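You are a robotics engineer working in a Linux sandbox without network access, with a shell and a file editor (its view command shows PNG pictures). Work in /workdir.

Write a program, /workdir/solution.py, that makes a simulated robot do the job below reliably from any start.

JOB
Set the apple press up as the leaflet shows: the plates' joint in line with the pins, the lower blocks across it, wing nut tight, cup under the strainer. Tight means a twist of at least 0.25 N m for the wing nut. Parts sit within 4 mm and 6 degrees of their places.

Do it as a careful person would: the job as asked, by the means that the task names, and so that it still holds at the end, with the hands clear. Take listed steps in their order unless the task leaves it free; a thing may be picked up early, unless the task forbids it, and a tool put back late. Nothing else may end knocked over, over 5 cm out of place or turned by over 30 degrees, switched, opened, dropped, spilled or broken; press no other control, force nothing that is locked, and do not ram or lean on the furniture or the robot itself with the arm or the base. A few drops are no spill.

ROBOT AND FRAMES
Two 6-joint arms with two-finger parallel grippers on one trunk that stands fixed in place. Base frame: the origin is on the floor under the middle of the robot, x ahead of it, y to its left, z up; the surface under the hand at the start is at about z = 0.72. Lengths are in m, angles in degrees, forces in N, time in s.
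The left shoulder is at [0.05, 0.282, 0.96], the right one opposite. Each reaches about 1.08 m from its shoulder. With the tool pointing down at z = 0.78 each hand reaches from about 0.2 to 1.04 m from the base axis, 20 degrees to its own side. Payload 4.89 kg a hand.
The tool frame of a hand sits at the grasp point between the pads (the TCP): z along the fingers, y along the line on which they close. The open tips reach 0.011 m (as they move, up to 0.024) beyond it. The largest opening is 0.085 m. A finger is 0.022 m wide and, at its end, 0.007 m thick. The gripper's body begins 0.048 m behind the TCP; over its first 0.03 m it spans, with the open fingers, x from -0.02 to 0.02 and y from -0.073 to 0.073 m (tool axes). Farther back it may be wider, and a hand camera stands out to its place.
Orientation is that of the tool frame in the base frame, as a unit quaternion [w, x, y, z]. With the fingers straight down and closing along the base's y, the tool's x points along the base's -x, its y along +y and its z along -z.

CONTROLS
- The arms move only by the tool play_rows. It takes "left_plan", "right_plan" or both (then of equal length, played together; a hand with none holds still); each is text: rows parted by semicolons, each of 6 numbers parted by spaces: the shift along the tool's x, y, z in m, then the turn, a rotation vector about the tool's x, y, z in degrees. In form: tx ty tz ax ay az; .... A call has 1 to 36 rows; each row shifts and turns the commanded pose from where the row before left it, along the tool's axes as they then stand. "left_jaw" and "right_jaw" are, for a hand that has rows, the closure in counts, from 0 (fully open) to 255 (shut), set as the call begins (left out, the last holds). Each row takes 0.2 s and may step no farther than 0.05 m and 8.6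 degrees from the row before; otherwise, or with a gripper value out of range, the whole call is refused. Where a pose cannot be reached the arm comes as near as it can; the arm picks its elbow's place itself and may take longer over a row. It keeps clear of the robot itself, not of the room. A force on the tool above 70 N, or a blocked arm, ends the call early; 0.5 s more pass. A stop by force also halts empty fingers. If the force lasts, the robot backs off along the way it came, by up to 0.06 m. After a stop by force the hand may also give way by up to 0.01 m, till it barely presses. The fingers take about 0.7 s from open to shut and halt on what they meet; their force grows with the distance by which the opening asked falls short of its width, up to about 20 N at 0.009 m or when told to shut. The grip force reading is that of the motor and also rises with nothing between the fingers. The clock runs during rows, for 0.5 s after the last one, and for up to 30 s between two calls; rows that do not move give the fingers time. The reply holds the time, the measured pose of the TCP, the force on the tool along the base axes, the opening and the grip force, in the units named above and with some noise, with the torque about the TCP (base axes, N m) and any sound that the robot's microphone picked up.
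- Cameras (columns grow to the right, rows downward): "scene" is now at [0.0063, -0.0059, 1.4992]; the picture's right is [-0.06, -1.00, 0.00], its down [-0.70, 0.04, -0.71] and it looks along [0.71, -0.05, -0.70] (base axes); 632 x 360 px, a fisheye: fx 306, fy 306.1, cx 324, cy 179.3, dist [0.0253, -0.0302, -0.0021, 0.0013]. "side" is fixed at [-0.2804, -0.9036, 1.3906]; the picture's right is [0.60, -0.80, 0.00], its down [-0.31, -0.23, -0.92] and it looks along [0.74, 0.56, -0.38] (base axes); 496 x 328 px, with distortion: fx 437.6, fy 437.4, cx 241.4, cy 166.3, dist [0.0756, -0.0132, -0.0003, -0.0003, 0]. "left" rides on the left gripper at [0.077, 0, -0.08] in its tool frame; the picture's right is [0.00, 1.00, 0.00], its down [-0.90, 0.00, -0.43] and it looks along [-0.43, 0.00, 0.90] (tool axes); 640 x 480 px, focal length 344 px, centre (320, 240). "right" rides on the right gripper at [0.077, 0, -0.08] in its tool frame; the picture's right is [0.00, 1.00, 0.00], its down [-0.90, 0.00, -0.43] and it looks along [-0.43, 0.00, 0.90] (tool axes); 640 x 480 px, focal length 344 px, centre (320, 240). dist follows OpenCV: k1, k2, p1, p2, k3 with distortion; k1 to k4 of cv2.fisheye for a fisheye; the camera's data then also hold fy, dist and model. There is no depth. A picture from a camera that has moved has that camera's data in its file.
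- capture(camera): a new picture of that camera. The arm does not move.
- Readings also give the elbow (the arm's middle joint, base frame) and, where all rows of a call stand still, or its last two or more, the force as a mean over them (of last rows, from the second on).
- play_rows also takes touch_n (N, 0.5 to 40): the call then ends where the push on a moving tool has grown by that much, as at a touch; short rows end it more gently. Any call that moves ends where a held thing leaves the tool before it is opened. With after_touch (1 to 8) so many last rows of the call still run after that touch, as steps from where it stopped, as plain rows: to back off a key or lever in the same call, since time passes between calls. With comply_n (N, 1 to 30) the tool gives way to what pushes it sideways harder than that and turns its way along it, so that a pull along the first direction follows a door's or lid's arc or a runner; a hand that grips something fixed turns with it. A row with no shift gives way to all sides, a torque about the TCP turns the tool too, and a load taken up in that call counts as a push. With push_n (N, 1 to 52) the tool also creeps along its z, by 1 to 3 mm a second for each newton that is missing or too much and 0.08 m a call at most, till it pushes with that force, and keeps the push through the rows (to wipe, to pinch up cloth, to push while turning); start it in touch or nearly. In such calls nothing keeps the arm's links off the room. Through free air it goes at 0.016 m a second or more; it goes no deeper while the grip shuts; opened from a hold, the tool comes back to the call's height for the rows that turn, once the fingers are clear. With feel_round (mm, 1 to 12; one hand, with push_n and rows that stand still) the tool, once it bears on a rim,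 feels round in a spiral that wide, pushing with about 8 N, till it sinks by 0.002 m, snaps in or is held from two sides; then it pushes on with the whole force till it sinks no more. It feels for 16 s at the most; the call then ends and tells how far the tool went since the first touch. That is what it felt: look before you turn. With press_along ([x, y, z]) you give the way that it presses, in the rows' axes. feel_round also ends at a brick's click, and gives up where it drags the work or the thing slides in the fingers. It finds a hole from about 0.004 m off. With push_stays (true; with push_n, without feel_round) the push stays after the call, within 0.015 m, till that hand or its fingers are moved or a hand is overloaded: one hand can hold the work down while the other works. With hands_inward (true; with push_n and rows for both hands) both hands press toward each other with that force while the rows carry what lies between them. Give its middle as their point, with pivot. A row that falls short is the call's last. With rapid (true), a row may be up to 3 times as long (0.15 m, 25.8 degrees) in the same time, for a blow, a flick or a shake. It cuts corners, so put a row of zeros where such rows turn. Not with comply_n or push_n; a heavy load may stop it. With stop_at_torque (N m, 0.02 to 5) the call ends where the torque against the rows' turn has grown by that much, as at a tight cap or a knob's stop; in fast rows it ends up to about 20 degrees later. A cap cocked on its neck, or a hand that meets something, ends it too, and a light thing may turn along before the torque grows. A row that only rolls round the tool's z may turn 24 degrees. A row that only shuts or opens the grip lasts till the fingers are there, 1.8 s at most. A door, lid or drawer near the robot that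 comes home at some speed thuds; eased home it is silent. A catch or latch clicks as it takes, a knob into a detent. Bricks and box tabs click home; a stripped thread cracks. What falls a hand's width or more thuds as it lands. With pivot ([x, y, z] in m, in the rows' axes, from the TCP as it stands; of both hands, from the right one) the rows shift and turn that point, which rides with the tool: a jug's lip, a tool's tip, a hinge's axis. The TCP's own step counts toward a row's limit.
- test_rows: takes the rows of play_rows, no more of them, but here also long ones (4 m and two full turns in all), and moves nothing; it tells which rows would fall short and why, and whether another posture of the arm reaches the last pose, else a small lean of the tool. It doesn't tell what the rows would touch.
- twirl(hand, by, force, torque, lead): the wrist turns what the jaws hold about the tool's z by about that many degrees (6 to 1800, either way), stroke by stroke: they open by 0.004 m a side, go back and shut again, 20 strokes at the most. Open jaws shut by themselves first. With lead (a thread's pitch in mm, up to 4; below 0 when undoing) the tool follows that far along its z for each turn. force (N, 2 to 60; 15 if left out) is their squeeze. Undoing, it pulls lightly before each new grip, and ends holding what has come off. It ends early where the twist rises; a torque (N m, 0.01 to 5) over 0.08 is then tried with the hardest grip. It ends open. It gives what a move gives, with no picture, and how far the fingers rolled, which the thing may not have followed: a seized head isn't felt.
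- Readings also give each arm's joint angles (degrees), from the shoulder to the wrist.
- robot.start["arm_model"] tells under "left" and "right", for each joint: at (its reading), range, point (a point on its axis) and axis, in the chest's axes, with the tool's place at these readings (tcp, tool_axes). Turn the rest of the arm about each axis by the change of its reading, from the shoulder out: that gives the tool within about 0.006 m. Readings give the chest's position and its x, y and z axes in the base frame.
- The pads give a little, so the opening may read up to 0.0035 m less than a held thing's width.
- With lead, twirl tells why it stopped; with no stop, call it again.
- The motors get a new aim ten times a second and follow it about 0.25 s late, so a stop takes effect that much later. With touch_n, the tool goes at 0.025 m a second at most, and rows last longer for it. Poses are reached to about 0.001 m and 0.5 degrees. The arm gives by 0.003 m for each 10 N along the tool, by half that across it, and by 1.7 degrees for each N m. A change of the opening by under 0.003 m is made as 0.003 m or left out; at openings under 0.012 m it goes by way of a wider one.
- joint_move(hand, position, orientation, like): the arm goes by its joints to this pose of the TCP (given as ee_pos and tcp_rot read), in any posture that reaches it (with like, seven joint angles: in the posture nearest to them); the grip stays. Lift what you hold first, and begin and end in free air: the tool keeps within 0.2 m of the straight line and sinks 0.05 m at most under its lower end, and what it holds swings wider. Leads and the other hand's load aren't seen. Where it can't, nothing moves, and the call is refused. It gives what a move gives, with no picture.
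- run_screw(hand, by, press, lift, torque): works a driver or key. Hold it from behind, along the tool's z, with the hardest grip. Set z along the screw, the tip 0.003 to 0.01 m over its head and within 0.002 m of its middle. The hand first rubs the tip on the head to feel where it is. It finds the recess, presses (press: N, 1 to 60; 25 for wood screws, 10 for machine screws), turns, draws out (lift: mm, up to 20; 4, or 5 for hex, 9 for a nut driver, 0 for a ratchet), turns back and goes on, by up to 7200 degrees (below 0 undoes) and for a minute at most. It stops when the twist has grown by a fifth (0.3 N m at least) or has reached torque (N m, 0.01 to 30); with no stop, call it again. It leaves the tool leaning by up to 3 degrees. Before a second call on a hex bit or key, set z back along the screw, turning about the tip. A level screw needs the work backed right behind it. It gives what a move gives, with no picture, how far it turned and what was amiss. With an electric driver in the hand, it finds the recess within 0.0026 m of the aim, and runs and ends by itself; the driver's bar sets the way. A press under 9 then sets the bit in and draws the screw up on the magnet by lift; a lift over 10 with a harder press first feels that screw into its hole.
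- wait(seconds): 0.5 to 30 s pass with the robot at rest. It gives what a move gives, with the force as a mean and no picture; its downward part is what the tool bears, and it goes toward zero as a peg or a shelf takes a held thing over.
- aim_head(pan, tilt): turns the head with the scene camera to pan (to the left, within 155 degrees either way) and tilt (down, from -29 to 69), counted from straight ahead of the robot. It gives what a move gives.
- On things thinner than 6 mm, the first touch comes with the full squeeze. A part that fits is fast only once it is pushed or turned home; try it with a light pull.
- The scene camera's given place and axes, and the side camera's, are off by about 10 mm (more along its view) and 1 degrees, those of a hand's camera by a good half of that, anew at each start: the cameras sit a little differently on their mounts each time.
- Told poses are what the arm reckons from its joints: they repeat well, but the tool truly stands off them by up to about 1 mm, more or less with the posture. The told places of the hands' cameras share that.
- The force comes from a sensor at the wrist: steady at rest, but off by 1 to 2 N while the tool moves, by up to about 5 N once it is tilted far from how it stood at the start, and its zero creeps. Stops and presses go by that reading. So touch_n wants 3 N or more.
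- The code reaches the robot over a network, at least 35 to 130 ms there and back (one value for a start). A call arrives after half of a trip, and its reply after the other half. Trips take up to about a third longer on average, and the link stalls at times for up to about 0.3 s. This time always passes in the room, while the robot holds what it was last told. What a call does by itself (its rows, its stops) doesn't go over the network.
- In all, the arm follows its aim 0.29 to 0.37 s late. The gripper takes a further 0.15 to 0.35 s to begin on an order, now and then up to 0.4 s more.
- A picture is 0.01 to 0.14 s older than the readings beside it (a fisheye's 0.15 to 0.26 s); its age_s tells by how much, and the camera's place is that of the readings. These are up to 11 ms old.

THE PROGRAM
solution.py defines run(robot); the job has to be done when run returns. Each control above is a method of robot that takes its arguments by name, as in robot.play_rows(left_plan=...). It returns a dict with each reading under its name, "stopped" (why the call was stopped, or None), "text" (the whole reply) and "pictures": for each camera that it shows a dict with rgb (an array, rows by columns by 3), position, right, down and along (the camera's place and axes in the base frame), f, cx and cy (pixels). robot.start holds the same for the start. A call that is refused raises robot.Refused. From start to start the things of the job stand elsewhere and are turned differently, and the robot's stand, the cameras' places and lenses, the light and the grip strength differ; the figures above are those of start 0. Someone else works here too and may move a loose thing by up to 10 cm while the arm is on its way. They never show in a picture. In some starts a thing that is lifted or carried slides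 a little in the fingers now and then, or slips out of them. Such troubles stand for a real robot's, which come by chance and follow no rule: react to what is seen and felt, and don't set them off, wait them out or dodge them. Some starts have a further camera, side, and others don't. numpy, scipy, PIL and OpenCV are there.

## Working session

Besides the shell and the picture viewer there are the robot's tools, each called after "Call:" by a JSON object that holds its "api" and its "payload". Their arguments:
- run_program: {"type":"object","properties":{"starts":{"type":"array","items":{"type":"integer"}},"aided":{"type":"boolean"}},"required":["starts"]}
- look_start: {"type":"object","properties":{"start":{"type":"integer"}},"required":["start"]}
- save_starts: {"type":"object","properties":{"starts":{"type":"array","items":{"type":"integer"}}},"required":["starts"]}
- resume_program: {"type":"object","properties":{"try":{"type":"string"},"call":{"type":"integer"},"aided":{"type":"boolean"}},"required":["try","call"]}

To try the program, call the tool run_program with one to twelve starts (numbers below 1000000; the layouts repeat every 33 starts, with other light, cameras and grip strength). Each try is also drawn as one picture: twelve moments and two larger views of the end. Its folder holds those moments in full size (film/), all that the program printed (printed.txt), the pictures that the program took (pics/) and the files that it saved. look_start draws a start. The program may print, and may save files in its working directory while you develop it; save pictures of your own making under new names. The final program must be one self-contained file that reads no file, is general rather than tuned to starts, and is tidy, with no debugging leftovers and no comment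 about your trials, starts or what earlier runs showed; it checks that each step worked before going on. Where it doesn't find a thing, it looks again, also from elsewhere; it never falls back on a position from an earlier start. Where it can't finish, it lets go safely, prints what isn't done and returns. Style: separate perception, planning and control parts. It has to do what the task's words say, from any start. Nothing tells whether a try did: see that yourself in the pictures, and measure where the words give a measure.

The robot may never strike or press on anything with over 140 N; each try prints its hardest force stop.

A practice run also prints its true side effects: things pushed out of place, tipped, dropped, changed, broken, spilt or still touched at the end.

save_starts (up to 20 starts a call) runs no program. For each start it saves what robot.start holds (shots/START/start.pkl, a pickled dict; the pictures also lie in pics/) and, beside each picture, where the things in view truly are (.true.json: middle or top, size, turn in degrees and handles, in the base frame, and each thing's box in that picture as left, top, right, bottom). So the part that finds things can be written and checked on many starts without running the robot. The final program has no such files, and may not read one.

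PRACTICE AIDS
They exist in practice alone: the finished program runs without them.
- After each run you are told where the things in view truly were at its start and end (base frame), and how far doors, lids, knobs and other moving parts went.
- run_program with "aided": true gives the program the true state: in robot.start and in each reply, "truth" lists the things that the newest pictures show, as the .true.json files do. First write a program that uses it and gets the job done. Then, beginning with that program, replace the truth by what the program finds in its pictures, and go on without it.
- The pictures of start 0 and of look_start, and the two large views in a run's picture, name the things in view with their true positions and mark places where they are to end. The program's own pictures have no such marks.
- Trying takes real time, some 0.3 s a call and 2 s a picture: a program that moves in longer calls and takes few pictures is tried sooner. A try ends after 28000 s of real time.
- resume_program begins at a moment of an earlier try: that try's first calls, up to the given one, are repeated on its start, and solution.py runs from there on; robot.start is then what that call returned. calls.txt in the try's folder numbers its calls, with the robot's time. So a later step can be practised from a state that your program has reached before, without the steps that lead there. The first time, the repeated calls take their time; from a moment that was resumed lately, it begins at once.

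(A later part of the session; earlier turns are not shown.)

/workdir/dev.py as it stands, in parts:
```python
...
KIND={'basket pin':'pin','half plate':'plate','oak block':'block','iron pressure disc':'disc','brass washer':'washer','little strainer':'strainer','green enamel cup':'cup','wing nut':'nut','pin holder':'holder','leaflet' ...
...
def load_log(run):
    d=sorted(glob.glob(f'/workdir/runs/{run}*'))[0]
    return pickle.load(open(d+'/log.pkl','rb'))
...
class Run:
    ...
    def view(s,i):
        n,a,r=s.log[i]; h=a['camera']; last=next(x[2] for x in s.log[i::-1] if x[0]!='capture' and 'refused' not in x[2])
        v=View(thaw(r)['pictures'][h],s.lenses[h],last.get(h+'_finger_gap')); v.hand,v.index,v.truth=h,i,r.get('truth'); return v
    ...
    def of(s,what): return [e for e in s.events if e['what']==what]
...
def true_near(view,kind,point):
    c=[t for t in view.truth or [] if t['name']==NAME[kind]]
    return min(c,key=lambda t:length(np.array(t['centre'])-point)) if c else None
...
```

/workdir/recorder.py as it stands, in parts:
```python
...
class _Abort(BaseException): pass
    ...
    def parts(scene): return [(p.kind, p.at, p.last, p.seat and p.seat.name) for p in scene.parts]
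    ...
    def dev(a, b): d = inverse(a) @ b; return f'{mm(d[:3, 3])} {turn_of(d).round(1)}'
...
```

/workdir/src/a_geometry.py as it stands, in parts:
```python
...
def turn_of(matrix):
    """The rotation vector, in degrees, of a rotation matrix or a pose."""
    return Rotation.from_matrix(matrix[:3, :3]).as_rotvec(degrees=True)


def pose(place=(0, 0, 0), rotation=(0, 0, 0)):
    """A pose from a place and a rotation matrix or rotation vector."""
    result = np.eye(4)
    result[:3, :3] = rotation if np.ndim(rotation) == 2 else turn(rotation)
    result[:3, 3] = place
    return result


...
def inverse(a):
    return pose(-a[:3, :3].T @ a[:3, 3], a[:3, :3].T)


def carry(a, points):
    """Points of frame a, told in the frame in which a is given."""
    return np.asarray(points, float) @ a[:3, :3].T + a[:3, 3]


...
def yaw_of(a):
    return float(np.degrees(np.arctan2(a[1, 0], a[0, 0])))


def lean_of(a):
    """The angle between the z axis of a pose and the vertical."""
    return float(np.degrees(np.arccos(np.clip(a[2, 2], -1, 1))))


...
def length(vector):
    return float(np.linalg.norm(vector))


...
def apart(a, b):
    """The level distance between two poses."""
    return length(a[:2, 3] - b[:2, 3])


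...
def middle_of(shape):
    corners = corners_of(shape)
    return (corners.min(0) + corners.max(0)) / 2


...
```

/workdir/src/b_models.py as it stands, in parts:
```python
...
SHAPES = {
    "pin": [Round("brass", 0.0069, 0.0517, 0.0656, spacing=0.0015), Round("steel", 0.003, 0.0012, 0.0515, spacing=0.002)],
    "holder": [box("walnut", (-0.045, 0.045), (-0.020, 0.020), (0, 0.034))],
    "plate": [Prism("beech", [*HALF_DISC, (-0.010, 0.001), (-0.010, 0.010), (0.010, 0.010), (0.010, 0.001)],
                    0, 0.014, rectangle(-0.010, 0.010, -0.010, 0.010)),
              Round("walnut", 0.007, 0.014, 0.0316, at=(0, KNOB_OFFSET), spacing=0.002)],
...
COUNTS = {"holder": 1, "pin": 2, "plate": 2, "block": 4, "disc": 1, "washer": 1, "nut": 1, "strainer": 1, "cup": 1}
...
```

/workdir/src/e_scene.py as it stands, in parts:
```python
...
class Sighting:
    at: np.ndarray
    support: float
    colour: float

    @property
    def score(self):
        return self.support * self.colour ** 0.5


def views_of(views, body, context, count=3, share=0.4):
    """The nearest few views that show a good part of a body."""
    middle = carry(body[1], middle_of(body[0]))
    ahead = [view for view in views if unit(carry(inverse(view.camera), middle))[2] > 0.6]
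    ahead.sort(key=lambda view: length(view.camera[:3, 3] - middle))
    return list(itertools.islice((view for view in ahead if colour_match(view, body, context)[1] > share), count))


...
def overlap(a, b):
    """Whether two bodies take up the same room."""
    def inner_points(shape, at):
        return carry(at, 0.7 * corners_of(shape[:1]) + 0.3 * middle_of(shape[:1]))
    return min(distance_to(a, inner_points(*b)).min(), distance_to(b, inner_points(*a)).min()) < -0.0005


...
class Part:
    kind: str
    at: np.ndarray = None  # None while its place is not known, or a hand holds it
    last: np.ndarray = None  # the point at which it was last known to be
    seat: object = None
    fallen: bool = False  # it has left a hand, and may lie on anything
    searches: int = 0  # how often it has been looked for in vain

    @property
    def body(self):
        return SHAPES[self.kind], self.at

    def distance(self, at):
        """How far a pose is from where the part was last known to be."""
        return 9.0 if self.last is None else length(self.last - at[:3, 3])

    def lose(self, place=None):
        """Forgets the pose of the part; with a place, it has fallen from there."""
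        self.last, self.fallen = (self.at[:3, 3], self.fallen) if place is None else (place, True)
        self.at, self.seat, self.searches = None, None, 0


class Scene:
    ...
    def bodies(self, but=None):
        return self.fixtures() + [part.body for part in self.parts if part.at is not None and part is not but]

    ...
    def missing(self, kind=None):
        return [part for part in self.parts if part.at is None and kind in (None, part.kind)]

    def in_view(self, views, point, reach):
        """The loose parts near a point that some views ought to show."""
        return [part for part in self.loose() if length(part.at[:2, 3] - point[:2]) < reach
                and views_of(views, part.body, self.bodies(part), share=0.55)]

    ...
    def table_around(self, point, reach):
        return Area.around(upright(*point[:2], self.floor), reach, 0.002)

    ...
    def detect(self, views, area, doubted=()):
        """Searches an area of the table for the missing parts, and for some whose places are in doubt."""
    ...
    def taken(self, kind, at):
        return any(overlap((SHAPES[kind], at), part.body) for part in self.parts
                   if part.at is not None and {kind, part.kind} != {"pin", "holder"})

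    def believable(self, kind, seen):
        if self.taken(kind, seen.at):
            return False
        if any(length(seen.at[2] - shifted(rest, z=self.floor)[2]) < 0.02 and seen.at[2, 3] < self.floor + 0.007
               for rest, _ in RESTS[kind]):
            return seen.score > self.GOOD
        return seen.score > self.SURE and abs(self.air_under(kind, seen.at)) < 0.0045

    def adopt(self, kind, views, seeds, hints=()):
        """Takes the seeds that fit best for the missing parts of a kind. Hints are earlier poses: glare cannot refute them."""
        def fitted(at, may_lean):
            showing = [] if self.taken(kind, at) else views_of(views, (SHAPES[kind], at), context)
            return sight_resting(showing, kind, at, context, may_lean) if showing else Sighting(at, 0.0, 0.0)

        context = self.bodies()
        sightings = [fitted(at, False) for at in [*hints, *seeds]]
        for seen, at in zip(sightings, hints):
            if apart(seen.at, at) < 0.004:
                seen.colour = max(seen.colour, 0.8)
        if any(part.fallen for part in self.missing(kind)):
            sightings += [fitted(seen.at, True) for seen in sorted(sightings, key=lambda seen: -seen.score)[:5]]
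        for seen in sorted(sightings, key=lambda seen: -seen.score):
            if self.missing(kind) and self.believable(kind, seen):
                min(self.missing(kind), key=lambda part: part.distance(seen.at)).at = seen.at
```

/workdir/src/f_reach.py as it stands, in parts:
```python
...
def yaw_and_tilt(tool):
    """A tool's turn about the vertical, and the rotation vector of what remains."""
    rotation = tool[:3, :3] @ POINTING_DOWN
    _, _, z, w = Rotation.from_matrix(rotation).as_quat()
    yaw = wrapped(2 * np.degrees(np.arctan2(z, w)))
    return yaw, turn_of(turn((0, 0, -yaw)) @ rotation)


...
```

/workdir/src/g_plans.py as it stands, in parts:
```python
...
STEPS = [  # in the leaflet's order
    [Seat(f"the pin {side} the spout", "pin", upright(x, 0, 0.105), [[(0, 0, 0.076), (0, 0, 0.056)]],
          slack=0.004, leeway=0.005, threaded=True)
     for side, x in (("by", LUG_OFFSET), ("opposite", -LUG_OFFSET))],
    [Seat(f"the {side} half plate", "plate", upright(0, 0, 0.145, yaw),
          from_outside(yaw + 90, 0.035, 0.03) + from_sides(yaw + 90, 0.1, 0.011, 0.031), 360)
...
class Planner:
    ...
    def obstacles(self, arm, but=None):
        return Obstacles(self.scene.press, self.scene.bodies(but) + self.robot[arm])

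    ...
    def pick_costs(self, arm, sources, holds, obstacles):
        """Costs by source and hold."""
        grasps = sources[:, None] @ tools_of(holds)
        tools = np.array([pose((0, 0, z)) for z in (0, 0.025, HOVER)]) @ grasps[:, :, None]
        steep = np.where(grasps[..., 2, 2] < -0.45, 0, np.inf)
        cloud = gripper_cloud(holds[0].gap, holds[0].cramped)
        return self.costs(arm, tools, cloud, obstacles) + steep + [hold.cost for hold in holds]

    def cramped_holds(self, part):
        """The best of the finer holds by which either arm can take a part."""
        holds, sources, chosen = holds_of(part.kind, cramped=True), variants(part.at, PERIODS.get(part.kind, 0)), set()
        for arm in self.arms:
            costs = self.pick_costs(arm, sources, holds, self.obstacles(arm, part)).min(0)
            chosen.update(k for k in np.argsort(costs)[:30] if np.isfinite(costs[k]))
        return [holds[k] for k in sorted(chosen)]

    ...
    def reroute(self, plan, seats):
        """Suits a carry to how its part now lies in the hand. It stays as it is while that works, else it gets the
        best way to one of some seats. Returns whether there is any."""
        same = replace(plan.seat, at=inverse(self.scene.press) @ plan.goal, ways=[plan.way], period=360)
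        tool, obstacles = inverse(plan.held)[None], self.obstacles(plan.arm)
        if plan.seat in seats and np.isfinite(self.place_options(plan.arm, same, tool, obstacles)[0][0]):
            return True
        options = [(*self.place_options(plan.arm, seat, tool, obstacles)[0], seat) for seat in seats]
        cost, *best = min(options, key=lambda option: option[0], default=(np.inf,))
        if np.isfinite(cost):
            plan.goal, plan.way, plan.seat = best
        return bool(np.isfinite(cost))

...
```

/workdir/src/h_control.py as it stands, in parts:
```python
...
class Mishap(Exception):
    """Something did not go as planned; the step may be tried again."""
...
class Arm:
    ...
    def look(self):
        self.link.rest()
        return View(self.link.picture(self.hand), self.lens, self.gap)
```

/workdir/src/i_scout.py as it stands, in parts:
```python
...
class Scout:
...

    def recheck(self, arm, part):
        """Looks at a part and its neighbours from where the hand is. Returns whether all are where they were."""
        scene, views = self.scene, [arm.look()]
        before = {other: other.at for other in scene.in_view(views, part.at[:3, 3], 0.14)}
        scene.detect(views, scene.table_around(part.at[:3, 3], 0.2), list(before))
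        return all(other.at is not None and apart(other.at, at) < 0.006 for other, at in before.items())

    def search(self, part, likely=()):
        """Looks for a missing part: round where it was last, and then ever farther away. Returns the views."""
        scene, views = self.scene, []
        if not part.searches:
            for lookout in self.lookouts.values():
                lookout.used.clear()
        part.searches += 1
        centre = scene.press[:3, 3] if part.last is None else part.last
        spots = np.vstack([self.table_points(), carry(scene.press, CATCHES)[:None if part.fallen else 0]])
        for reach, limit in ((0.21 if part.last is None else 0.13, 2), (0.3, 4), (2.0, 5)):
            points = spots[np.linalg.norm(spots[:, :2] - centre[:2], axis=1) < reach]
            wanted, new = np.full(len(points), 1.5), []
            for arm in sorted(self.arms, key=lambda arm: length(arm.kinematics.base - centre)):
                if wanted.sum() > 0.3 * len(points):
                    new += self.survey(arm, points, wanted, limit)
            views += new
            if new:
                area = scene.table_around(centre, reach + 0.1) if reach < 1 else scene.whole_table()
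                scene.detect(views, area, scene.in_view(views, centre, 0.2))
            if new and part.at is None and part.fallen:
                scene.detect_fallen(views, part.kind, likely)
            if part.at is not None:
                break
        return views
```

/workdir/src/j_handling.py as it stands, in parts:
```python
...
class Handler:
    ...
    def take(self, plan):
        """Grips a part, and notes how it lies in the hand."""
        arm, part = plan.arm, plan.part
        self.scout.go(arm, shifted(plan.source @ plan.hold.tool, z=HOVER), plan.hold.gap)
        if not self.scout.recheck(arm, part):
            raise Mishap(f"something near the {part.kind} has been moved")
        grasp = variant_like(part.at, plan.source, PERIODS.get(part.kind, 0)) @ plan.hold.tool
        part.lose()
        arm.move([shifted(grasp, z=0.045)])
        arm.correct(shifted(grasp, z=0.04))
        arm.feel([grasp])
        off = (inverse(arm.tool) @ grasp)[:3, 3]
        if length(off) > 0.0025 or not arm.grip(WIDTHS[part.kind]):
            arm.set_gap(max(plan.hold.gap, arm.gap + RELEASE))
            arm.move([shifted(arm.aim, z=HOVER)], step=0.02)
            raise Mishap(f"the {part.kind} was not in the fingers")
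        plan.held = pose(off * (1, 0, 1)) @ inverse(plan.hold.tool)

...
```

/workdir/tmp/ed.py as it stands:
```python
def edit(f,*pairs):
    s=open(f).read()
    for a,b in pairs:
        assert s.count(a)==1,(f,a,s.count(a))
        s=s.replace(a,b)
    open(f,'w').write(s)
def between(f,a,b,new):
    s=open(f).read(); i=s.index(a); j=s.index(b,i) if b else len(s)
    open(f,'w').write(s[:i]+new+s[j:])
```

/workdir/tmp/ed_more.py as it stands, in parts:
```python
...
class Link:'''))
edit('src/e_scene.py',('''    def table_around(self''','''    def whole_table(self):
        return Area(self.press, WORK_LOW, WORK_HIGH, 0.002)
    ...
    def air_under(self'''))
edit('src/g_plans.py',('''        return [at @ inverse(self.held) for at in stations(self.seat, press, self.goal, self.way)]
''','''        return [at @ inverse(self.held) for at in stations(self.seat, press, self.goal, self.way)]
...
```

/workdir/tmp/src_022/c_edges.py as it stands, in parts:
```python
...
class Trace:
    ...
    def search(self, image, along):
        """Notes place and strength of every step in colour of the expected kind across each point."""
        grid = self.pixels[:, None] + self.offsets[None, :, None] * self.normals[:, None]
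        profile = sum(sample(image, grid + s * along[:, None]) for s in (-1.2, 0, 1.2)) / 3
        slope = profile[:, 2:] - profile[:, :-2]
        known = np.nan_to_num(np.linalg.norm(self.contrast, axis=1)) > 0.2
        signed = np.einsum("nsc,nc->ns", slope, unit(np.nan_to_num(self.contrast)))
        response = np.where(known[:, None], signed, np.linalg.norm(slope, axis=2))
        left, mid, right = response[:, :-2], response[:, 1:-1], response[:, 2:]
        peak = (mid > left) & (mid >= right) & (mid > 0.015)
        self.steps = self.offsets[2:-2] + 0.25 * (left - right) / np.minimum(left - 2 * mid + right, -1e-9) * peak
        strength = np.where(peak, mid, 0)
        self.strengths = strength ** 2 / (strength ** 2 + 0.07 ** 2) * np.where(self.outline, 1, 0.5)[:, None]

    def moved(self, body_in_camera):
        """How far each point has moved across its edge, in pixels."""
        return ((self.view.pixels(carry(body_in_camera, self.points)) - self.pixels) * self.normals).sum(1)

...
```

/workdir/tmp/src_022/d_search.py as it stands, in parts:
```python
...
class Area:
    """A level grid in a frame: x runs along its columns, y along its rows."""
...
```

View /workdir/tmp/o.png

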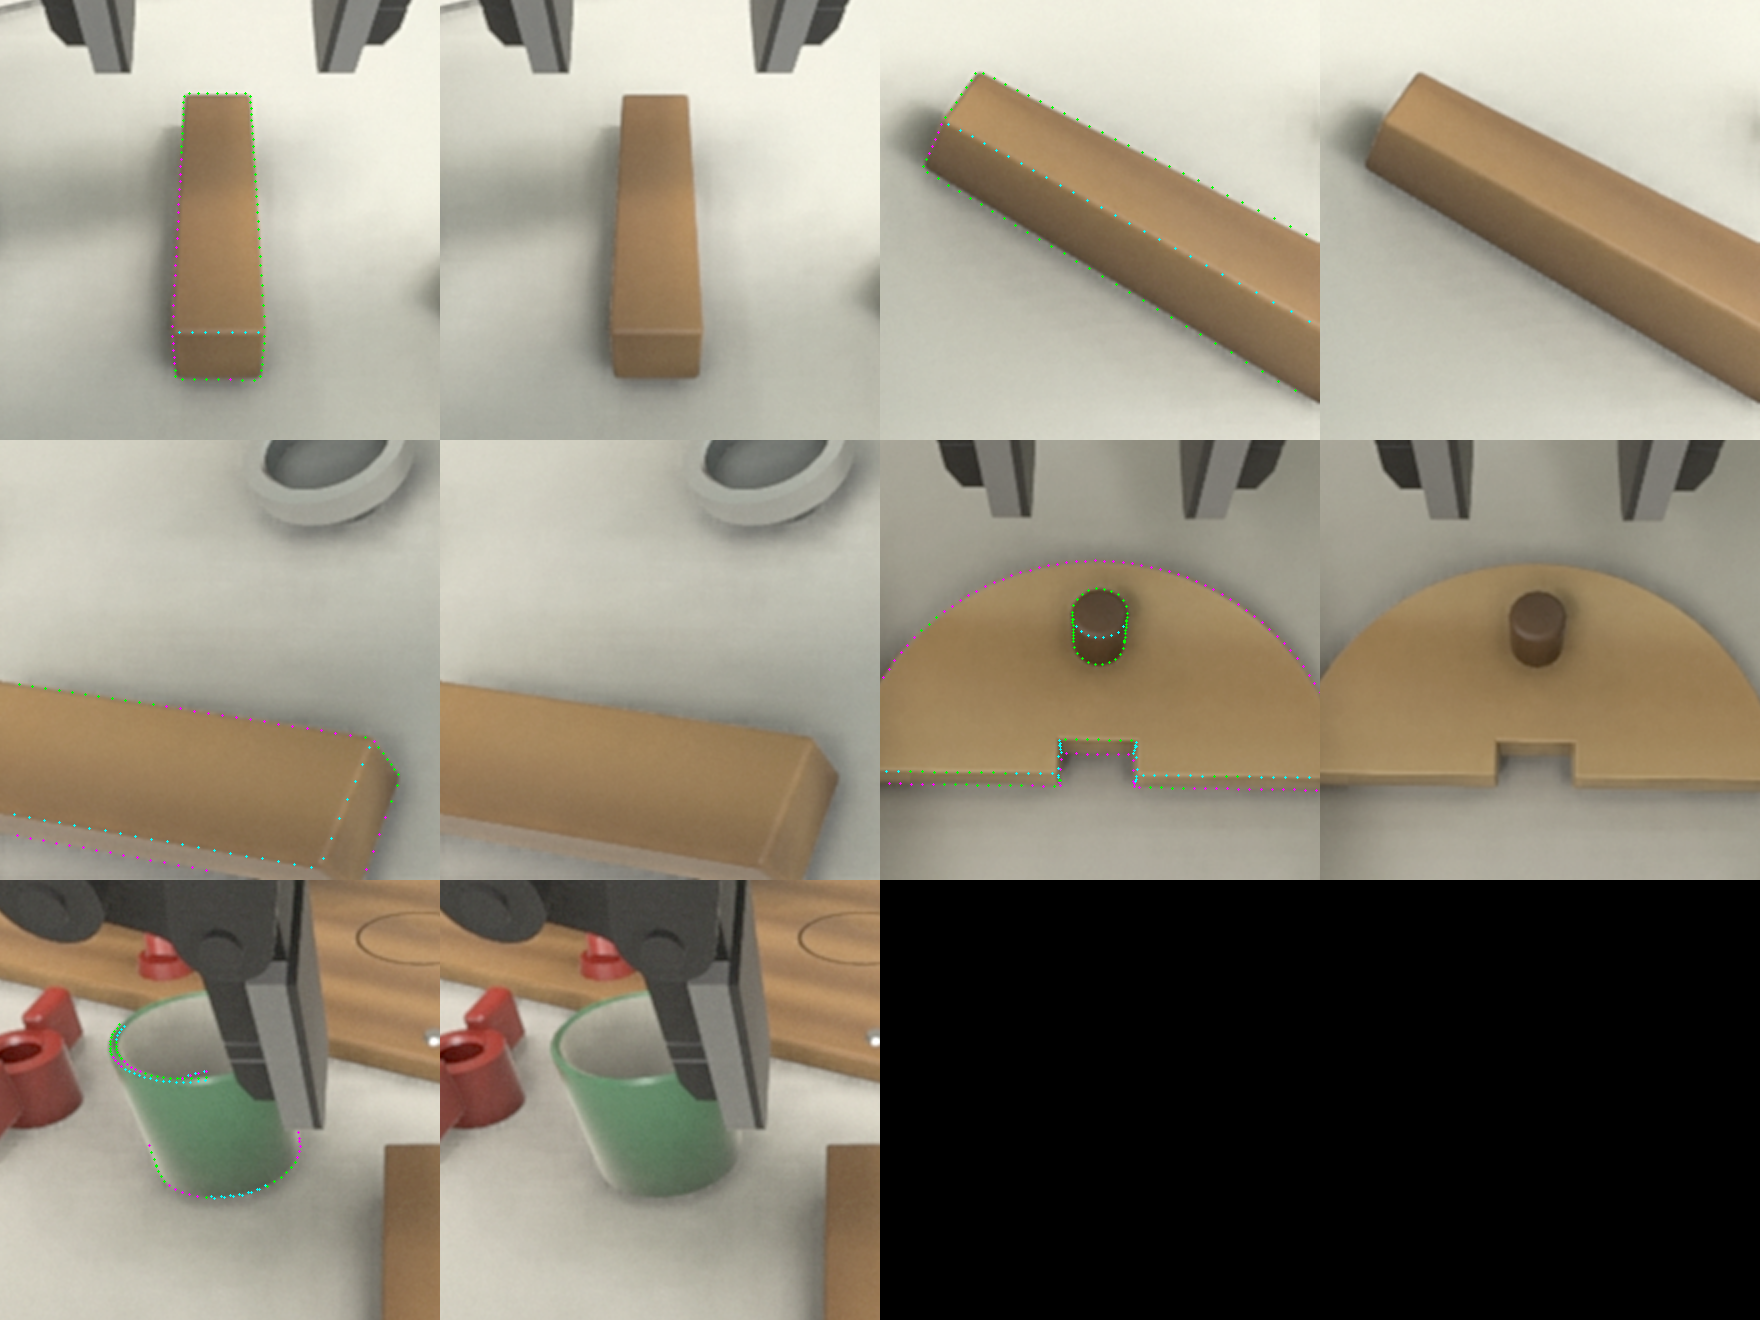

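```bash
cd /workdir && cat > tmp/g3.py <<'EOF'
"""redo detect events; true and false candidate scores.  PREFIXES [every]"""
import sys; sys.path.insert(0,'/workdir')
from dev import *
import dev,os,collections,multiprocessing as mp
cv2.setNumThreads(1)
def work(run):
    R=Run(run); out=[]; old=dev.sight_resting; seenkey=collections.Counter()
    for e in R.of('detect'):
        S=R.scene(e['parts']); V=[R.view(i) for i in e['views']]
        key=(len(V),tuple(e['doubted']),tuple(p.kind for p in S.missing())); seenkey[key]+=1
        if seenkey[key]>1: continue
        for p,f in zip(S.parts,e.get('fallen',[])): p.fallen=f
        A=Area(np.eye(4),(0,0),(1,1),1); A.frame,A.size,A.cell=e['area']
        todo=[S.parts[i] for i in e['doubted']]+S.missing(); before={id(p):p.at for p in todo}; rec=[]
        def s2(views,kind,*a,**k):
            r=old(views,kind,*a,**k); rec.append((kind,r)); return r
        dev.sight_resting=s2; S.detect(V,A,[S.parts[i] for i in e['doubted']]); dev.sight_resting=old
        T=[t for v in V for t in v.truth or [] if t['name'] in KIND]
        def err(kind,at): return min((length(np.array(t['centre'])-carry(at,middle_of(SHAPES[kind]))) for t in T if KIND[t['name']]==kind),default=9)
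        for k,r in rec:
            if any(r.at is p.at for p in todo): out.append(('took',run,e['call'],k,len(V),err(k,r.at),r.score))
            elif err(k,r.at)>.012 and not S.taken(k,r.at): out.append(('false',run,e['call'],k,len(V),err(k,r.at),r.score))
        for p in todo:
            if p.at is None:
                if before[id(p)] is not None and err(p.kind,before[id(p)])<.006: out.append(('lost',run,e['call'],p.kind,len(V),0,0))
                elif len(V)>1 and any(KIND[t['name']]==p.kind and all(q.at is None or length(np.array(t['centre'])-carry(q.at,middle_of(SHAPES[q.kind])))>.02 for q in S.parts if q.kind==p.kind) for t in T): out.append(('miss',run,e['call'],p.kind,len(V),0,0))
    return out
if __name__=='__main__':
    runs=[os.path.basename(d) for p in sys.argv[1].split(',') for d in sorted(glob.glob(f'/workdir/runs/{p}*'))]
    with mp.Pool(2) as P: res=sum(P.map(work,runs,1),[])
    for k in COUNTS:
        t=[x for x in res if x[0]=='took' and x[3]==k and x[5]<.006]; f=sorted((x for x in res if x[0]=='false' and x[3]==k),key=lambda x:-x[6])
        print(k,len(t),'err',round(np.sqrt(np.mean([x[5]**2 for x in t]))*1e3,2),'score',np.percentile([x[6] for x in t],[0,3,50]).round(2),'false',[(x[1][4:],x[2],round(x[6],2)) for x in f[:3]])
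    for x in res:
        if x[0] in('lost','miss') or (x[0]=='took' and x[5]>.004): print(*x[:5],round(x[5],3),round(x[6],2))
EOF
cat > tmp/ed_x.py <<'EOF'
import sys; sys.path.insert(0,'/workdir/tmp')
from ed import *
edit('src/c_edges.py',("        slope = profile[:, 2:] - profile[:, :-2]\n","        light = np.clip(profile.mean(2).max(1), 0.5, 1)\n        slope = (profile[:, 2:] - profile[:, :-2]) / light[:, None, None]\n"))
edit('src/e_scene.py',('''    colour: float

    @property
    def score(self):
        return self.support * self.colour ** 0.5''','''    colour: float
    bonus: float = 0.0  # for being where it was expected

    @property
    def score(self):
        return self.support * self.colour ** 0.5 + self.bonus'''),
('''    searches: int = 0  # how often it has been looked for in vain
''','''    searches: int = 0  # how often it has been looked for since it was lost
    steady: bool = False  # a search has found it just where it had been lost
'''),
('''        return any(overlap((SHAPES[kind], at), part.body) for part in self.parts
                   if part.at is not None and {kind, part.kind} != {"pin", "holder"})''',
'''        """Whether a pose reaches into another part. Standing pins do so with their holder."""
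        return any(overlap((SHAPES[kind], at), part.body) for part in self.parts if part.at is not None
                   and ({kind, part.kind} != {"pin", "holder"} or max(lean_of(at), lean_of(part.at)) > 20))'''),
('''    def believable(self, kind, seen):
        if self.taken(kind, seen.at):
            return False
''','''    def believable(self, views, kind, seen):
        if seen.score < self.GOOD or self.taken(kind, seen.at) or not views_of(views, (SHAPES[kind], seen.at), self.bodies()):
            return False
'''),
("            return seen.score > self.GOOD\n","            return True\n"),
('''                seen.colour = max(seen.colour, 0.8)
''','''                seen.colour, seen.bonus = max(seen.colour, 0.8), 0.1
'''),
('''        for seen in sorted(sightings, key=lambda seen: -seen.score):
            if self.missing(kind) and self.believable(kind, seen):
                min(self.missing(kind), key=lambda part: part.distance(seen.at)).at = seen.at''',
'''        for seen in sorted(sightings, key=lambda seen: 0.2 * (lean_of(seen.at) > 45) - seen.score):
            if self.missing(kind) and self.believable(views, kind, seen):
                part = min(self.missing(kind), key=lambda part: part.distance(seen.at))
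                part.at, part.steady = seen.at, part.searches > 0 and part.distance(seen.at) < 0.003'''))
between('src/i_scout.py','    def recheck(','    def search(','''    def recheck(self, arm, part):
        """Looks at a part and its neighbours from where the hand is, and makes sure that the part has not been moved."""
        scene, views, before = self.scene, [arm.look()], part.at
        scene.detect(views, scene.table_around(before[:3, 3], 0.2), scene.in_view(views, before[:3, 3], 0.14))
        if part.at is None and part.steady:
            part.at, part.steady = before, False
        if part.at is None or apart(part.at, before) > 0.006:
            raise Mishap(f"the {part.kind} has been moved")

''')
edit('src/j_handling.py',('''        if not self.scout.recheck(arm, part):
            raise Mishap(f"something near the {part.kind} has been moved")
        grasp =''','''        self.scout.recheck(arm, part)
        if not self.planner.still_free(plan):
            raise Mishap(f"something has been put beside the {part.kind}")
        grasp ='''),('''        if not self.scout.recheck(arm, part):
            raise Mishap(f"something near the {part.kind} has been moved")
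        part.lose()''','''        self.scout.recheck(arm, part)
        part.lose()'''))
edit('src/g_plans.py',('''    def cramped_holds(self''','''    def still_free(self, plan):
        """Whether the hand can still come down on the part of a carry."""
        hold = replace(plan.hold, cramped=True)
        return np.isfinite(self.pick_costs(plan.arm, plan.source[None], [hold], self.obstacles(plan.arm, plan.part)).min())

    def cramped_holds(self'''))
EOF
python tmp/ed_x.py && (time timeout 575 python tmp/g3.py 024) 2>&1 | tail -40
```

```text
holder 44 err 1.43 score [0.58 0.6  0.81] false [('start10', 129, 0.2), ('start10', 129, 0.17), ('start10', 129, 0.09)]
pin 62 err 1.6 score [0.56 0.61 0.75] false [('start6', 76, 0.7), ('start8', 55, 0.62), ('start10', 78, 0.61)]
plate 63 err 1.48 score [0.34 0.36 0.64] false []
block 105 err 1.08 score [0.54 0.6  0.77] false [('start6', 177, 0.26), ('start1', 163, 0.25), ('start1', 163, 0.24)]
disc 26 err 1.33 score [0.66 0.74 0.89] false [('start22', 50, 0.22)]
washer 32 err 1.2 score [0.6  0.67 0.85] false [('start2', 152, 0.0), ('start3', 314, 0.0)]
nut 33 err 1.26 score [0.57 0.6  0.74] false [('start8', 105, 0.14), ('start8', 254, 0.1), ('start2', 152, 0.09)]
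strainer 40 err 1.13 score [0.72 0.73 0.84] false [('start27', 55, 0.49), ('start6', 50, 0.48), ('start7', 58, 0.47)]
cup 30 err 1.29 score [0.62 0.63 0.71] false [('start1', 380, 0.33), ('start1', 380, 0.28), ('start1', 380, 0.23)]
miss 024_start10 55 pin 16 0 0
miss 024_start10 61 pin 2 0 0
took 024_start18 183 pin 1 0.036 0.47

real	3m24.702s
user	6m36.689s
sys	0m0.755s
```

```bash
cd /workdir && sed -n 1,60p runs/024_start18/debug.txt | cut -c1-140 | grep -v "^\[[0-9]*\] calib" | head -64; sed -n 4,22p runs/024_start27/debug.txt | cut -c1-150
```

```text
 -2.100e-01 -2.600e-01 -2.650e+00 -1.000e-02]
[58] missing []
[58] plan left the pin opposite the spout 1.49 lean 20  [-323. -186.    4.] [-0. -0. 75.]
[70]    held 0.58 [ 1.2 -0.6  1.2] [-0.4 -0.3 -0. ]
[78]    lower the pin opposite the spout False [ 0.2  0.4 72. ]
[81]    held 0.56 [ 0.1 -0.4  0. ] [-0.4  0.1  0. ]
[89]    lower the pin opposite the spout False [-0.1  1.  71.5]
[92]    held 0.47 [-0.   0.6  0.2] [-0.   0.1  0. ]
[100]    lower the pin opposite the spout False [ 0.5  0.9 72.4]
[103]    held 0.49 [-0.3 -0.2 -0.7] [-0.4 -0.  -0. ]
[111]    lower the pin opposite the spout False [-0.7  0.  71.5]
[114]    held 0.54 [ 0.  -0.1  0.5] [-0.3  0.2  0. ]
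[122]    lower the pin opposite the spout False [ 0.4 -0.1 72.2]
[125]    held 0.57 [-0.5 -1.2  0.1] [-0.5  0.4  0. ]
[133]    lower the pin opposite the spout False [-0.5 -0.5 72. ]
[136]    held 0.6 [ 0.   1.  -0.8] [ 0.2 -0.1 -0. ]
[144]    lower the pin opposite the spout False [-0.6  0.4 72.1]
[147]    held 0.52 [0.5 1.2 0.5] [ 0.2 -0.  -0. ]
[155]    lower the pin opposite the spout False [-0.8  0.1 71.9]
[158]    held 0.52 [-0.4  0.1 -0.6] [0.3 0.  0. ]
[166]    lower the pin opposite the spout False [-0.3  0.7 72.1]
[169]    held 0.72 [ 5.1 -0.8  0.9] [ 0.4 -4.9 -0.1]
[176]    lower the pin on a free spot True [ 0.2 -0.4 -2.6]
[180]    sits 0.31 [-10.3   1.7  -0. ] [0. 0. 0.] miss 2.62
[180] Trying again: the pin opposite the spout does not go in.
[180] plan left the pin opposite the spout 1.16 lean 20  [-352.  -10.    4.] [ 0.  0. 90.]
[183] Trying again: something near the pin has been moved.
[183] plan left the pin opposite the spout 1.19 lean 20  [-337. -140.    4.] [ 0.  0. 90.]
[186] Trying again: something near the pin has been moved.
[186] plan left the pin opposite the spout 1.99 lean 69 cramped [-364.  -22.    3.] [-47.  80.  73.]
[200]    held 0.71 [ 0.1 -1.1  0.2] [-0.8  0.2  0. ]
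[208]    lower the pin opposite the spout False [ 0.7  1.3 72.6]
[211]    held 0.67 [ 0.6 -0.6 -0. ] [-0.5 -0.1 -0. ]
[219]    lower the pin opposite the spout False [-0.1  1.  71.7]
[222]    held 0.68 [0.6 0.9 0.1] [-0.1 -0.1 -0. ]
[230]    lower the pin opposite the spout False [-0.3  0.4 71.6]
[233]    held 0.71 [0.7 0.3 0.3] [ 0.  -0.2 -0. ]
[241]    lower the pin opposite the spout False [-0.4  1.2 71.9]
[244]    held 0.69 [ 0.6 -0.  -0.3] [-0.  -0.1 -0. ]
[252]    lower the pin opposite the spout False [-1.1  0.6 71.8]
[255]    held 0.59 [ 0.2  0.  -0.1] [ 0.6 -0.1 -0. ]
[263]    lower the pin opposite the spout False [ 0.9  0.7 73. ]
[266]    held 0.74 [10.  -1.3  1.5] [ -1.6 -10.3  -0.2]
[274]    lower the pin opposite the spout False [-0.2  0.4 72.2]
[277]    held 0.67 [ 0.2  1.3 -0. ] [ 0.3 -0.1 -0. ]
[285]    lower the pin opposite the spout False [ 0.1 -0.  72. ]
[288]    held 0.73 [-0.1 -0.9  0. ] [-0.3  0.1  0. ]
[296]    lower the pin opposite the spout False [-0.2  0.2 71.8]
[299]    held 0.66 [-0.1 -1.  -0.1] [-0.1  0.   0. ]
[306]    lower the pin on a free spot True [-1.2 -0.  -1.4]
[310]    sits 0.33 [11.9  3.1  0.5] [-0.1  0.  -0. ] miss 3.08
[310] Trying again: the pin opposite the spout does not go in.
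[310] plan left the pin opposite the spout 1.27 lean 20  [  73. -258.    4.] [-0. -0. 60.]
[313] Trying again: something near the pin has been moved.
[313] plan right the pin by the spout 2.99 lean 42  [  55. -288.    3.] [-37.  79.  41.]
[328]    held 0.67 [-0.   0.1  0.3] [-0.   0.2  0. ]
[336]    lower the pin by the spout False [-0.4  0.8 72.1]
[339]    held 0.67 [ 0.2 -0.   0. ] [-0.  0.  0.]
[55] plan left the pin opposite the spout 1.31 lean 20  [-375. -108.    4.] [-0. -0. 90.]
[67]    held 0.68 [ 0.7 -0.2 -0.1] [-0.1 -0.2 -0. ]
[74]    lower the pin opposite the spout True [ 0.2  0.9 -0.4]
[78]    sits 0.72 [-0.2  0.1 -2.2] [-0.1 -0.  -0. ] miss 0.44
[78] plan left the pin by the spout 2.66 lean 30  [-391.  -66.    4.] [ 0.  0. 75.]
[88] Trying again: the pin was not in the fingers.
[94] search pin False [91, 94] [-389.  -61.    4.] [ 0.  0. 90.]
[94] plan left the pin by the spout 2.47 lean 30  [-389.  -61.    4.] [ 0.  0. 90.]
[102] Trying again: stopped in row 3 (left hand): the held thing left the tool; the commanded pose is now the measured one.
[108] search pin False [105, 108] [-393.  -58.    4.] [ 0.  0. 90.]
[108] plan left the pin by the spout 2.55 lean 30  [-393.  -58.    4.] [-0.  0. 75.]
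[121]    held 0.75 [ 0.4 -1.1 -0.3] [-0.7 -0.   0. ]
[128]    lower the pin by the spout True [ 0.   1.1 -1.2]
[134]    sits 0.8 [-0.3  1.1 -1.9] [ 0. -0. -0.] miss 0.41
[134] plan left the front half plate 1.11 lean 10  [-113. -246.   -0.] [ 0.  0. 20.]
[146]    held 0.69 [ 1.5 -0.9 -0.7] [1.  0.4 1.9]
[153]    lower the front half plate True [-0.4 -0.3 -0.7]
[157]    sits 0.83 [-1.   1.7 -0.6] [ 0.1  0.2 -0.5] miss 0.46
[157] plan left the plate on a free spot 5.19 lean 20  [-247.   94.   -0.] [  0.   0. -17.]
```

```bash
cd /workdir && cat tmp/calls.py; python tmp/calls.py 024_start18 70 80; python - <<'EOF'
import sys; sys.path.insert(0,'/workdir')
from dev import *
L=load_log('024_start18')
for i in (73,74,75,76,77): print(i,L[i][0],{k:(v if len(str(v))<60 else str(v)[:60]) for k,v in L[i][1].items()},L[i][2]['text'][:330].replace('\n',' | '))
EOF
```

```text
"""calls.py RUN a b : brief listing of calls"""
import sys; sys.path.insert(0,'/workdir')
from dev import *
L=load_log(sys.argv[1])
for i in range(int(sys.argv[2]),int(sys.argv[3])+1):
    n,a,r=L[i]
    if n=='capture': print(i,'capture',a['camera']); continue
    if 'refused' in r: print(i,n,r); continue
    h=next((h for h in('left','right') if h+'_plan' in a),None)
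    if h: last=h
    h=h or globals().get('last','left')
    rows=len(a.get(h+'_plan','').split(';')) if h+'_plan' in a else 0
    print(i,n[:4],h[0],rows,{k:v for k,v in a.items() if 'plan' not in k},'t',round(r['time_s'],1),np.round(r[h+'_ee_pos'],4),'gap',r[h+'_finger_gap'],'F',r[h+'_force'],(r['stopped'] or '')[:70], [x for x in r['text'].splitlines() if 'sound' in x.lower() or 'heard' in x.lower()])
70 capture left
71 play l 1 {} t 185.7 [0.8392 0.0353 0.9833] gap 0.0144 F [-0.5, -1.0, -0.5]  []
72 wait l 0 {'seconds': 0.5} t 186.7 [0.8393 0.0354 0.983 ] gap 0.0144 F [-0.6, -0.9, -0.8]  []
73 play l 1 {} t 187.7 [0.8372 0.037  0.9834] gap 0.0144 F [-0.4, -0.7, -0.4]  []
74 play l 5 {'touch_n': 5.0} t 189.4 [0.8374 0.0369 0.9628] gap 0.0144 F [-0.8, -0.7, 0.1]  []
75 wait l 0 {'seconds': 0.5} t 190.5 [0.8375 0.0369 0.963 ] gap 0.0144 F [-0.8, -0.9, 0.2]  []
76 play l 1 {} t 191.4 [0.8375 0.037  0.9629] gap 0.0144 F [-0.9, -0.9, 0.2]  []
77 play l 27 {'touch_n': 5.0} t 197.2 [0.8379 0.0369 0.9181] gap 0.0144 F [-0.6, -1.7, -0.1] stopped in row 26 (left hand): the force on the tool changed by as muc []
78 play l 7 {} t 199.3 [0.8381 0.0369 0.9832] gap 0.0144 F [-0.9, -1.7, -0.8]  []
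79 play l 1 {} t 200.2 [0.838  0.0369 0.9832] gap 0.0144 F [-1.0, -1.4, -0.7]  []
80 wait l 0 {'seconds': 0.5} t 201.3 [0.838  0.0369 0.9831] gap 0.0144 F [-0.7, -1.5, -0.7]  []
73 play_rows {'left_plan': '0.00094 -0.00142 -0.00053 0.01695 -0.25487 0.07905'} time_s: 187.7 | left_ee_pos: [0.8372, 0.037, 0.9834] | left_tcp_rot: [0.122, 0.697, 0.697, -0.117] | left_force: [-0.4, -0.7, -0.4] | left_wrist_torque: [0.11, -0.06, 0.01] | left_finger_gap: 0.0144 | left_grip_force: 45.4 | left_joint angles: [12.0, 51.1, 0.0, 42.3, 98.1, 71.0, -77.3] | left_elbow: [0.3819, 0.3441, 1.227] | right_ee_pos: [0.3132
74 play_rows {'touch_n': 5.0, 'left_plan': '0.00135 -0.00003 0.00377 0.00000 0.00000 0.00000; 0.00135 -0'} time_s: 189.4 | left_ee_pos: [0.8374, 0.0369, 0.9628] | left_tcp_rot: [0.122, 0.697, 0.697, -0.117] | left_force: [-0.8, -0.7, 0.1] | left_wrist_torque: [0.13, -0.11, 0.02] | left_finger_gap: 0.0144 | left_grip_force: 45.2 | left_joint angles: [12.0, 51.5, 0.0, 44.6, 100.7, 71.0, -77.3] | left_elbow: [0.384, 0.3438, 1.225] | right_ee_pos: [0.3132
75 wait {'seconds': 0.5} time_s: 190.5 | left_ee_pos: [0.8375, 0.0369, 0.963] | left_tcp_rot: [0.122, 0.697, 0.697, -0.117] | left_force: [-0.8, -0.9, 0.2] | left_mean force: [-0.91, -0.97, 0.18] | left_wrist_torque: [0.17, -0.11, 0.02] | left_finger_gap: 0.0144 | left_grip_force: 44.9 | left_joint angles: [12.0, 51.5, 0.0, 44.6, 100.7, 71.0, -77.3] | left_elbow: [0.384,
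76 play_rows {'left_plan': '-0.00047 0.00038 -0.00002 0.01695 -0.25487 0.07905'} time_s: 191.4 | left_ee_pos: [0.8375, 0.037, 0.9629] | left_tcp_rot: [0.126, 0.697, 0.696, -0.121] | left_force: [-0.9, -0.9, 0.2] | left_wrist_torque: [0.15, -0.11, 0.03] | left_finger_gap: 0.0144 | left_grip_force: 43.8 | left_joint angles: [11.9, 51.4, 0.0, 44.9, 100.9, 70.5, -77.4] | left_elbow: [0.384, 0.345, 1.225] | right_ee_pos: [0.3132, 
77 play_rows {'touch_n': 5.0, 'left_plan': '0.00065 -0.00001 0.00181 0.00000 0.00000 0.00000; 0.00065 -0'} time_s: 197.2 | left_ee_pos: [0.8379, 0.0369, 0.9181] | left_tcp_rot: [0.125, 0.697, 0.696, -0.124] | left_force: [-0.6, -1.7, -0.1] | left_wrist_torque: [0.15, 0.06, -0.02] | left_finger_gap: 0.0144 | left_grip_force: 44.7 | left_joint angles: [11.8, 52.9, 0.0, 48.8, 106.0, 70.1, -77.5] | left_elbow: [0.3899, 0.3439, 1.2171] | right_ee_pos: [0.3
```

```bash
cd /workdir && python tmp/calls.py 024_start27 81 102;  python tmp/calls.py 024_start27 311 320
```

```text
81 capture left
82 play l 1 {} t 216.6 [0.764  0.3394 0.8535] gap 0.028 F [-0.8, 0.0, -0.3]  []
83 wait l 0 {'seconds': 0.5} t 217.7 [0.7639 0.3394 0.8533] gap 0.028 F [-0.9, -0.1, -0.2]  []
84 play l 1 {} t 218.6 [0.7638 0.3382 0.8487] gap 0.028 F [-1.0, 0.3, -0.3]  []
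85 play l 11 {'touch_n': 5.0} t 221.5 [0.7639 0.338  0.8092] gap 0.028 F [-0.8, 0.1, -0.2]  []
86 play l 3 {'left_jaw': 255} t 223.3 [0.7637 0.3379 0.812 ] gap 0.0 F [-2.0, -0.3, 5.3]  []
87 play l 2 {'left_jaw': 171} t 225.4 [0.7635 0.3379 0.8122] gap 0.028 F [-0.6, 0.1, 0.1]  []
88 play l 4 {} t 227.0 [0.7633 0.338  0.8797] gap 0.028 F [-1.1, -0.5, -0.8]  []
89 play l 21 {'left_jaw': 0} t 232.8 [0.8385 0.234  1.1108] gap 0.0853 F [-0.3, 0.3, 0.8]  []
90 wait l 0 {'seconds': 0.5} t 233.8 [0.8385 0.234  1.1106] gap 0.0853 F [-0.5, 0.2, 0.6]  []
91 capture left
92 play l 23 {'left_jaw': 0} t 239.5 [0.6283 0.4439 1.0396] gap 0.0853 F [-0.3, 0.2, -0.1]  []
93 wait l 0 {'seconds': 0.5} t 240.5 [0.6284 0.4438 1.0395] gap 0.0853 F [-0.3, 0.4, -0.2]  []
94 capture left
95 play l 14 {'left_jaw': 171} t 249.8 [0.7686 0.3338 0.8795] gap 0.0285 F [-0.9, 0.4, 0.0]  []
96 wait l 0 {'seconds': 0.5} t 250.8 [0.7685 0.3338 0.8795] gap 0.0285 F [-1.0, 0.2, 0.1]  []
97 capture left
98 play l 1 {} t 253.7 [0.7673 0.3348 0.855 ] gap 0.0285 F [-0.6, 0.0, 0.1]  []
99 wait l 0 {'seconds': 0.5} t 254.7 [0.7672 0.3345 0.8546] gap 0.0285 F [-0.7, 0.3, 0.0]  []
100 play l 1 {} t 255.7 [0.7672 0.3346 0.8486] gap 0.0285 F [-1.0, 0.6, 0.5]  []
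101 play l 11 {'touch_n': 5.0} t 258.6 [0.7677 0.3346 0.8097] gap 0.0285 F [-0.9, -0.2, 0.0]  []
102 play l 3 {'left_jaw': 255} t 260.3 [0.7671 0.3346 0.813 ] gap 0.0 F [-1.3, -0.2, 1.0] stopped in row 3 (left hand): the held thing left the tool; the comman []
311 play r 2 {'right_jaw': 0} t 656.4 [ 0.3156 -0.6657  1.1072] gap 0.0853 F [0.8, 0.0, -0.3]  []
312 wait r 0 {'seconds': 0.5} t 657.4 [ 0.3156 -0.6657  1.1072] gap 0.0853 F [0.8, 0.0, -0.3]  []
313 play r 1 {} t 658.4 [ 0.3123 -0.6625  1.1108] gap 0.0853 F [0.7, 0.1, -0.4]  []
314 play l 36 {'left_jaw': 255} t 667.3 [0.9965 0.0485 0.8256] gap 0.0 F [-0.2, -0.7, -0.7]  []
315 play l 3 {'left_jaw': 255} t 668.6 [1.0091 0.0261 0.8188] gap 0.0 F [-0.9, -0.2, -0.4]  []
316 wait l 0 {'seconds': 0.5} t 669.7 [1.0092 0.0263 0.819 ] gap 0.0 F [-0.7, -0.5, -0.2]  []
317 play l 1 {} t 670.6 [1.0097 0.0233 0.8231] gap 0.0 F [-0.6, -0.6, -0.6]  []
318 wait l 0 {'seconds': 0.5} t 671.7 [1.0098 0.0236 0.8233] gap 0.0 F [-0.6, -0.6, -0.7]  []
319 capture left
320 play l 4 {} t 673.9 [1.01   0.0234 0.7635] gap 0.0 F [-0.7, -0.5, 0.0]  []
```

```bash
cd /workdir && grep -A1 calibrated runs/024_start18/debug.txt; python - <<'EOF'
import sys; sys.path.insert(0,'/workdir')
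from dev import *
R=Run('024_start18'); print(R.press[:3,3],yaw_of(R.press),[ (R.press@s.at)[:3,3].round(4) for s in STEPS[0]])
H=R.of('sight_held'); 
for e in R.of('lower'):
    if e['kind']!='pin': continue
    h=[x for x in H if x['call']<=e['call']][-1]; v=R.view(h['index']); c=carry(h['result'],middle_of(SHAPES['pin'])); t=true_near(v,'pin',c)
    i=max(j for j in range(e['call'],e['end']+1) if 'touch_n' in R.log[j][1]); r=R.log[i][2]; hand=v.hand
    T=R.lenses[hand].drift@pose(r[hand+'_ee_pos'],Rotation.from_quat(np.roll(r[hand+'_tcp_rot'],-1)).as_matrix())
    P=inverse(e['goal'])@T@inverse(v.tool)@h['result']
    print(e['call'],hand,e['seat'][8:14],e['result'],'est-true',((c-t['centre'])*1e3).round(1),'tilt',t['tilt'],round(lean_of(h['result']),1),'at stop',(P[:3,3]*1e3).round(1),turn_of(P).round(1),'F',r[hand+'_force'],'tool yaw',round(yaw_and_tilt(T)[0]),yaw_and_tilt(T)[1].round())
EOF
```

```text
[30] calibrated 6 0.7 [-3.73  5.09 -6.77  0.03 -0.21  0.1  -1.96  2.11  1.18  1.99]
[58] calibrated 4 0.56 [ 7.100e-01  6.700e+00  1.301e+01 -5.500e-01 -9.000e-02  2.700e-01
 -2.100e-01 -2.600e-01 -2.650e+00 -1.000e-02]
[ 0.83803831 -0.05388893  0.72118027] -90.00686296029319 [array([ 0.838 , -0.1399,  0.8262]), array([0.838 , 0.0321, 0.8262])]
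71 left opposi False est-true [0.4 1.  0.7] tilt 1 0.4 at stop [ 0.4 -0.4 11. ] [-0.3 -0.6 -0.1] F [-0.6, -1.7, -0.1] tool yaw -90 [  0. -20.   0.]
82 left opposi False est-true [0.4 2.9 0.6] tilt 2 0.7 at stop [-0.2 -0.4 10.9] [-0.5 -0.  -0.2] F [-4.1, -3.7, 0.6] tool yaw -90 [  0. -20.  -0.]
93 left opposi False est-true [-0.1  2.1  0.7] tilt 3 0.5 at stop [-0.2 -0.7 13.5] [-0.  -0.4 -0.2] F [-1.9, -3.7, -0.2] tool yaw -90 [  1. -20.  -0.]
104 left opposi False est-true [0.7 2.4 0.6] tilt 4 0.4 at stop [ 0.6  0.1 52.6] [0.1 0.1 0.3] F [-0.9, -1.5, 1.3] tool yaw -90 [  1. -20.  -0.]
115 left opposi False est-true [0.6 3.1 0.8] tilt 4 0.8 at stop [ 0.2 -0.8 53. ] [ 0.3 -0.3  0.2] F [-0.3, -1.2, 0.9] tool yaw -90 [  2. -20.  -0.]
126 left opposi False est-true [0.6 3.2 0.7] tilt 4 1.1 at stop [-1.2  0.9 53. ] [-0.  -0.2 -0.1] F [-0.7, -1.3, 1.0] tool yaw -90 [  2. -21.   0.]
137 left opposi False est-true [ 0.6  2.5 -0.2] tilt 5 0.2 at stop [ 1.   0.4 52.5] [-0.3  0.2 -0.1] F [-0.4, -1.5, 1.2] tool yaw -90 [  2. -20.  -0.]
148 left opposi False est-true [-0.2  2.9  0.1] tilt 5 0.3 at stop [-0.1 -1.7 12.5] [ 0.1 -0.3  0.4] F [0.0, -1.8, 1.0] tool yaw -90 [  2. -21.  -0.]
159 left opposi False est-true [ 0.4  1.9 -0.1] tilt 4 0.5 at stop [ 1.9 -1.5 52.5] [-0.2 -0.3 -0. ] F [-0.5, -2.0, 0.2] tool yaw -90 [  1. -21.   0.]
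170 left on a f True est-true [1.  0.9 1. ] tilt 4 5.3 at stop [-0.1 -0.7 -2.6] [-0.2  0.2  0.2] F [-0.7, -0.3, 3.6] tool yaw 0 [  1. -15.  -0.]
201 left opposi False est-true [ 2.  -1.3  1.9] tilt 1 0.7 at stop [ 0.9 -0.6 10.5] [ 0.2  0.1 -0.2] F [-1.7, -5.4, -2.2] tool yaw -61 [  1. -69.   0.]
212 left opposi False est-true [ 0.8 -0.4  2.5] tilt 3 0.6 at stop [ 1.4 -0.9 12. ] [ 0.  -0.2  0. ] F [-1.4, -3.6, -0.3] tool yaw -61 [  2. -69.  -0.]
223 left opposi False est-true [ 1.2 -0.3  1.8] tilt 3 0.2 at stop [-0.2 -1.  15. ] [ 0.1 -0.3 -0.2] F [-1.8, -3.0, 1.1] tool yaw -61 [  2. -69.   0.]
234 left opposi False est-true [ 1.4 -1.4  2.4] tilt 5 0.3 at stop [ 2.3 -0.8 14.5] [-0.   0.1  0.1] F [-1.0, -4.6, 0.2] tool yaw -61 [  2. -69.   0.]
245 left opposi False est-true [ 1.3 -1.   2.5] tilt 5 0.2 at stop [ 0.3 -2.6 15.8] [-0.3  0.3  0. ] F [-0.4, -3.3, -1.0] tool yaw -61 [  1. -68.   0.]
256 left opposi False est-true [ 1.3 -0.2  2.3] tilt 6 0.8 at stop [ 0.5 -0.4 15.7] [-0.1 -0.4 -0.6] F [-0.9, -5.6, -1.4] tool yaw -61 [  1. -69.   0.]
267 left opposi False est-true [ 2.7 -4.4  3.3] tilt 7 10.0 at stop [ 2.1  1.  54.6] [ 0.2 -0.3  0. ] F [-0.6, -2.1, 0.5] tool yaw -62 [  3. -59.   0.]
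278 left opposi False est-true [ 3.3 -3.5  1.9] tilt 4 0.4 at stop [-0.3 -1.4 54.6] [ 0.  -0.6 -0.1] F [-1.5, -2.3, -0.1] tool yaw -61 [  3. -59.   0.]
289 left opposi False est-true [ 3.7 -4.4  2.5] tilt 4 0.7 at stop [ 0.8 -1.2 54.5] [ 0.1 -0.1 -0.2] F [-0.9, -2.4, 0.5] tool yaw -62 [  3. -58.   0.]
300 left on a f True est-true [ 4.7 -1.1  2.1] tilt 4 0.2 at stop [-1.2 -0.8 -1.5] [-0.1  0.2 -0. ] F [-1.1, -2.6, 0.4] tool yaw -31 [  3. -58.   0.]
329 right by the False est-true [ 0.2 -1.   1.4] tilt 2 0.2 at stop [-0.1 -0.5 51.5] [ 0.   0.3 -0.1] F [1.0, -0.2, 0.6] tool yaw 90 [  0. -42.   0.]
340 right by the True est-true [ 0.1 -0.9  1.8] tilt 1 0.3 at stop [-0.7  1.1  4.7] [-0.  -0.2  0. ] F [0.6, -0.1, 0.0] tool yaw 90 [  0. -42.   0.]
370 left opposi True est-true [0.2 1.  0.9] tilt 2 1.0 at stop [ 1.1 -0.4  4.9] [-0.2  0.1  0. ] F [-1.2, -1.4, 0.5] tool yaw -90 [  1. -10.  -0.]
```

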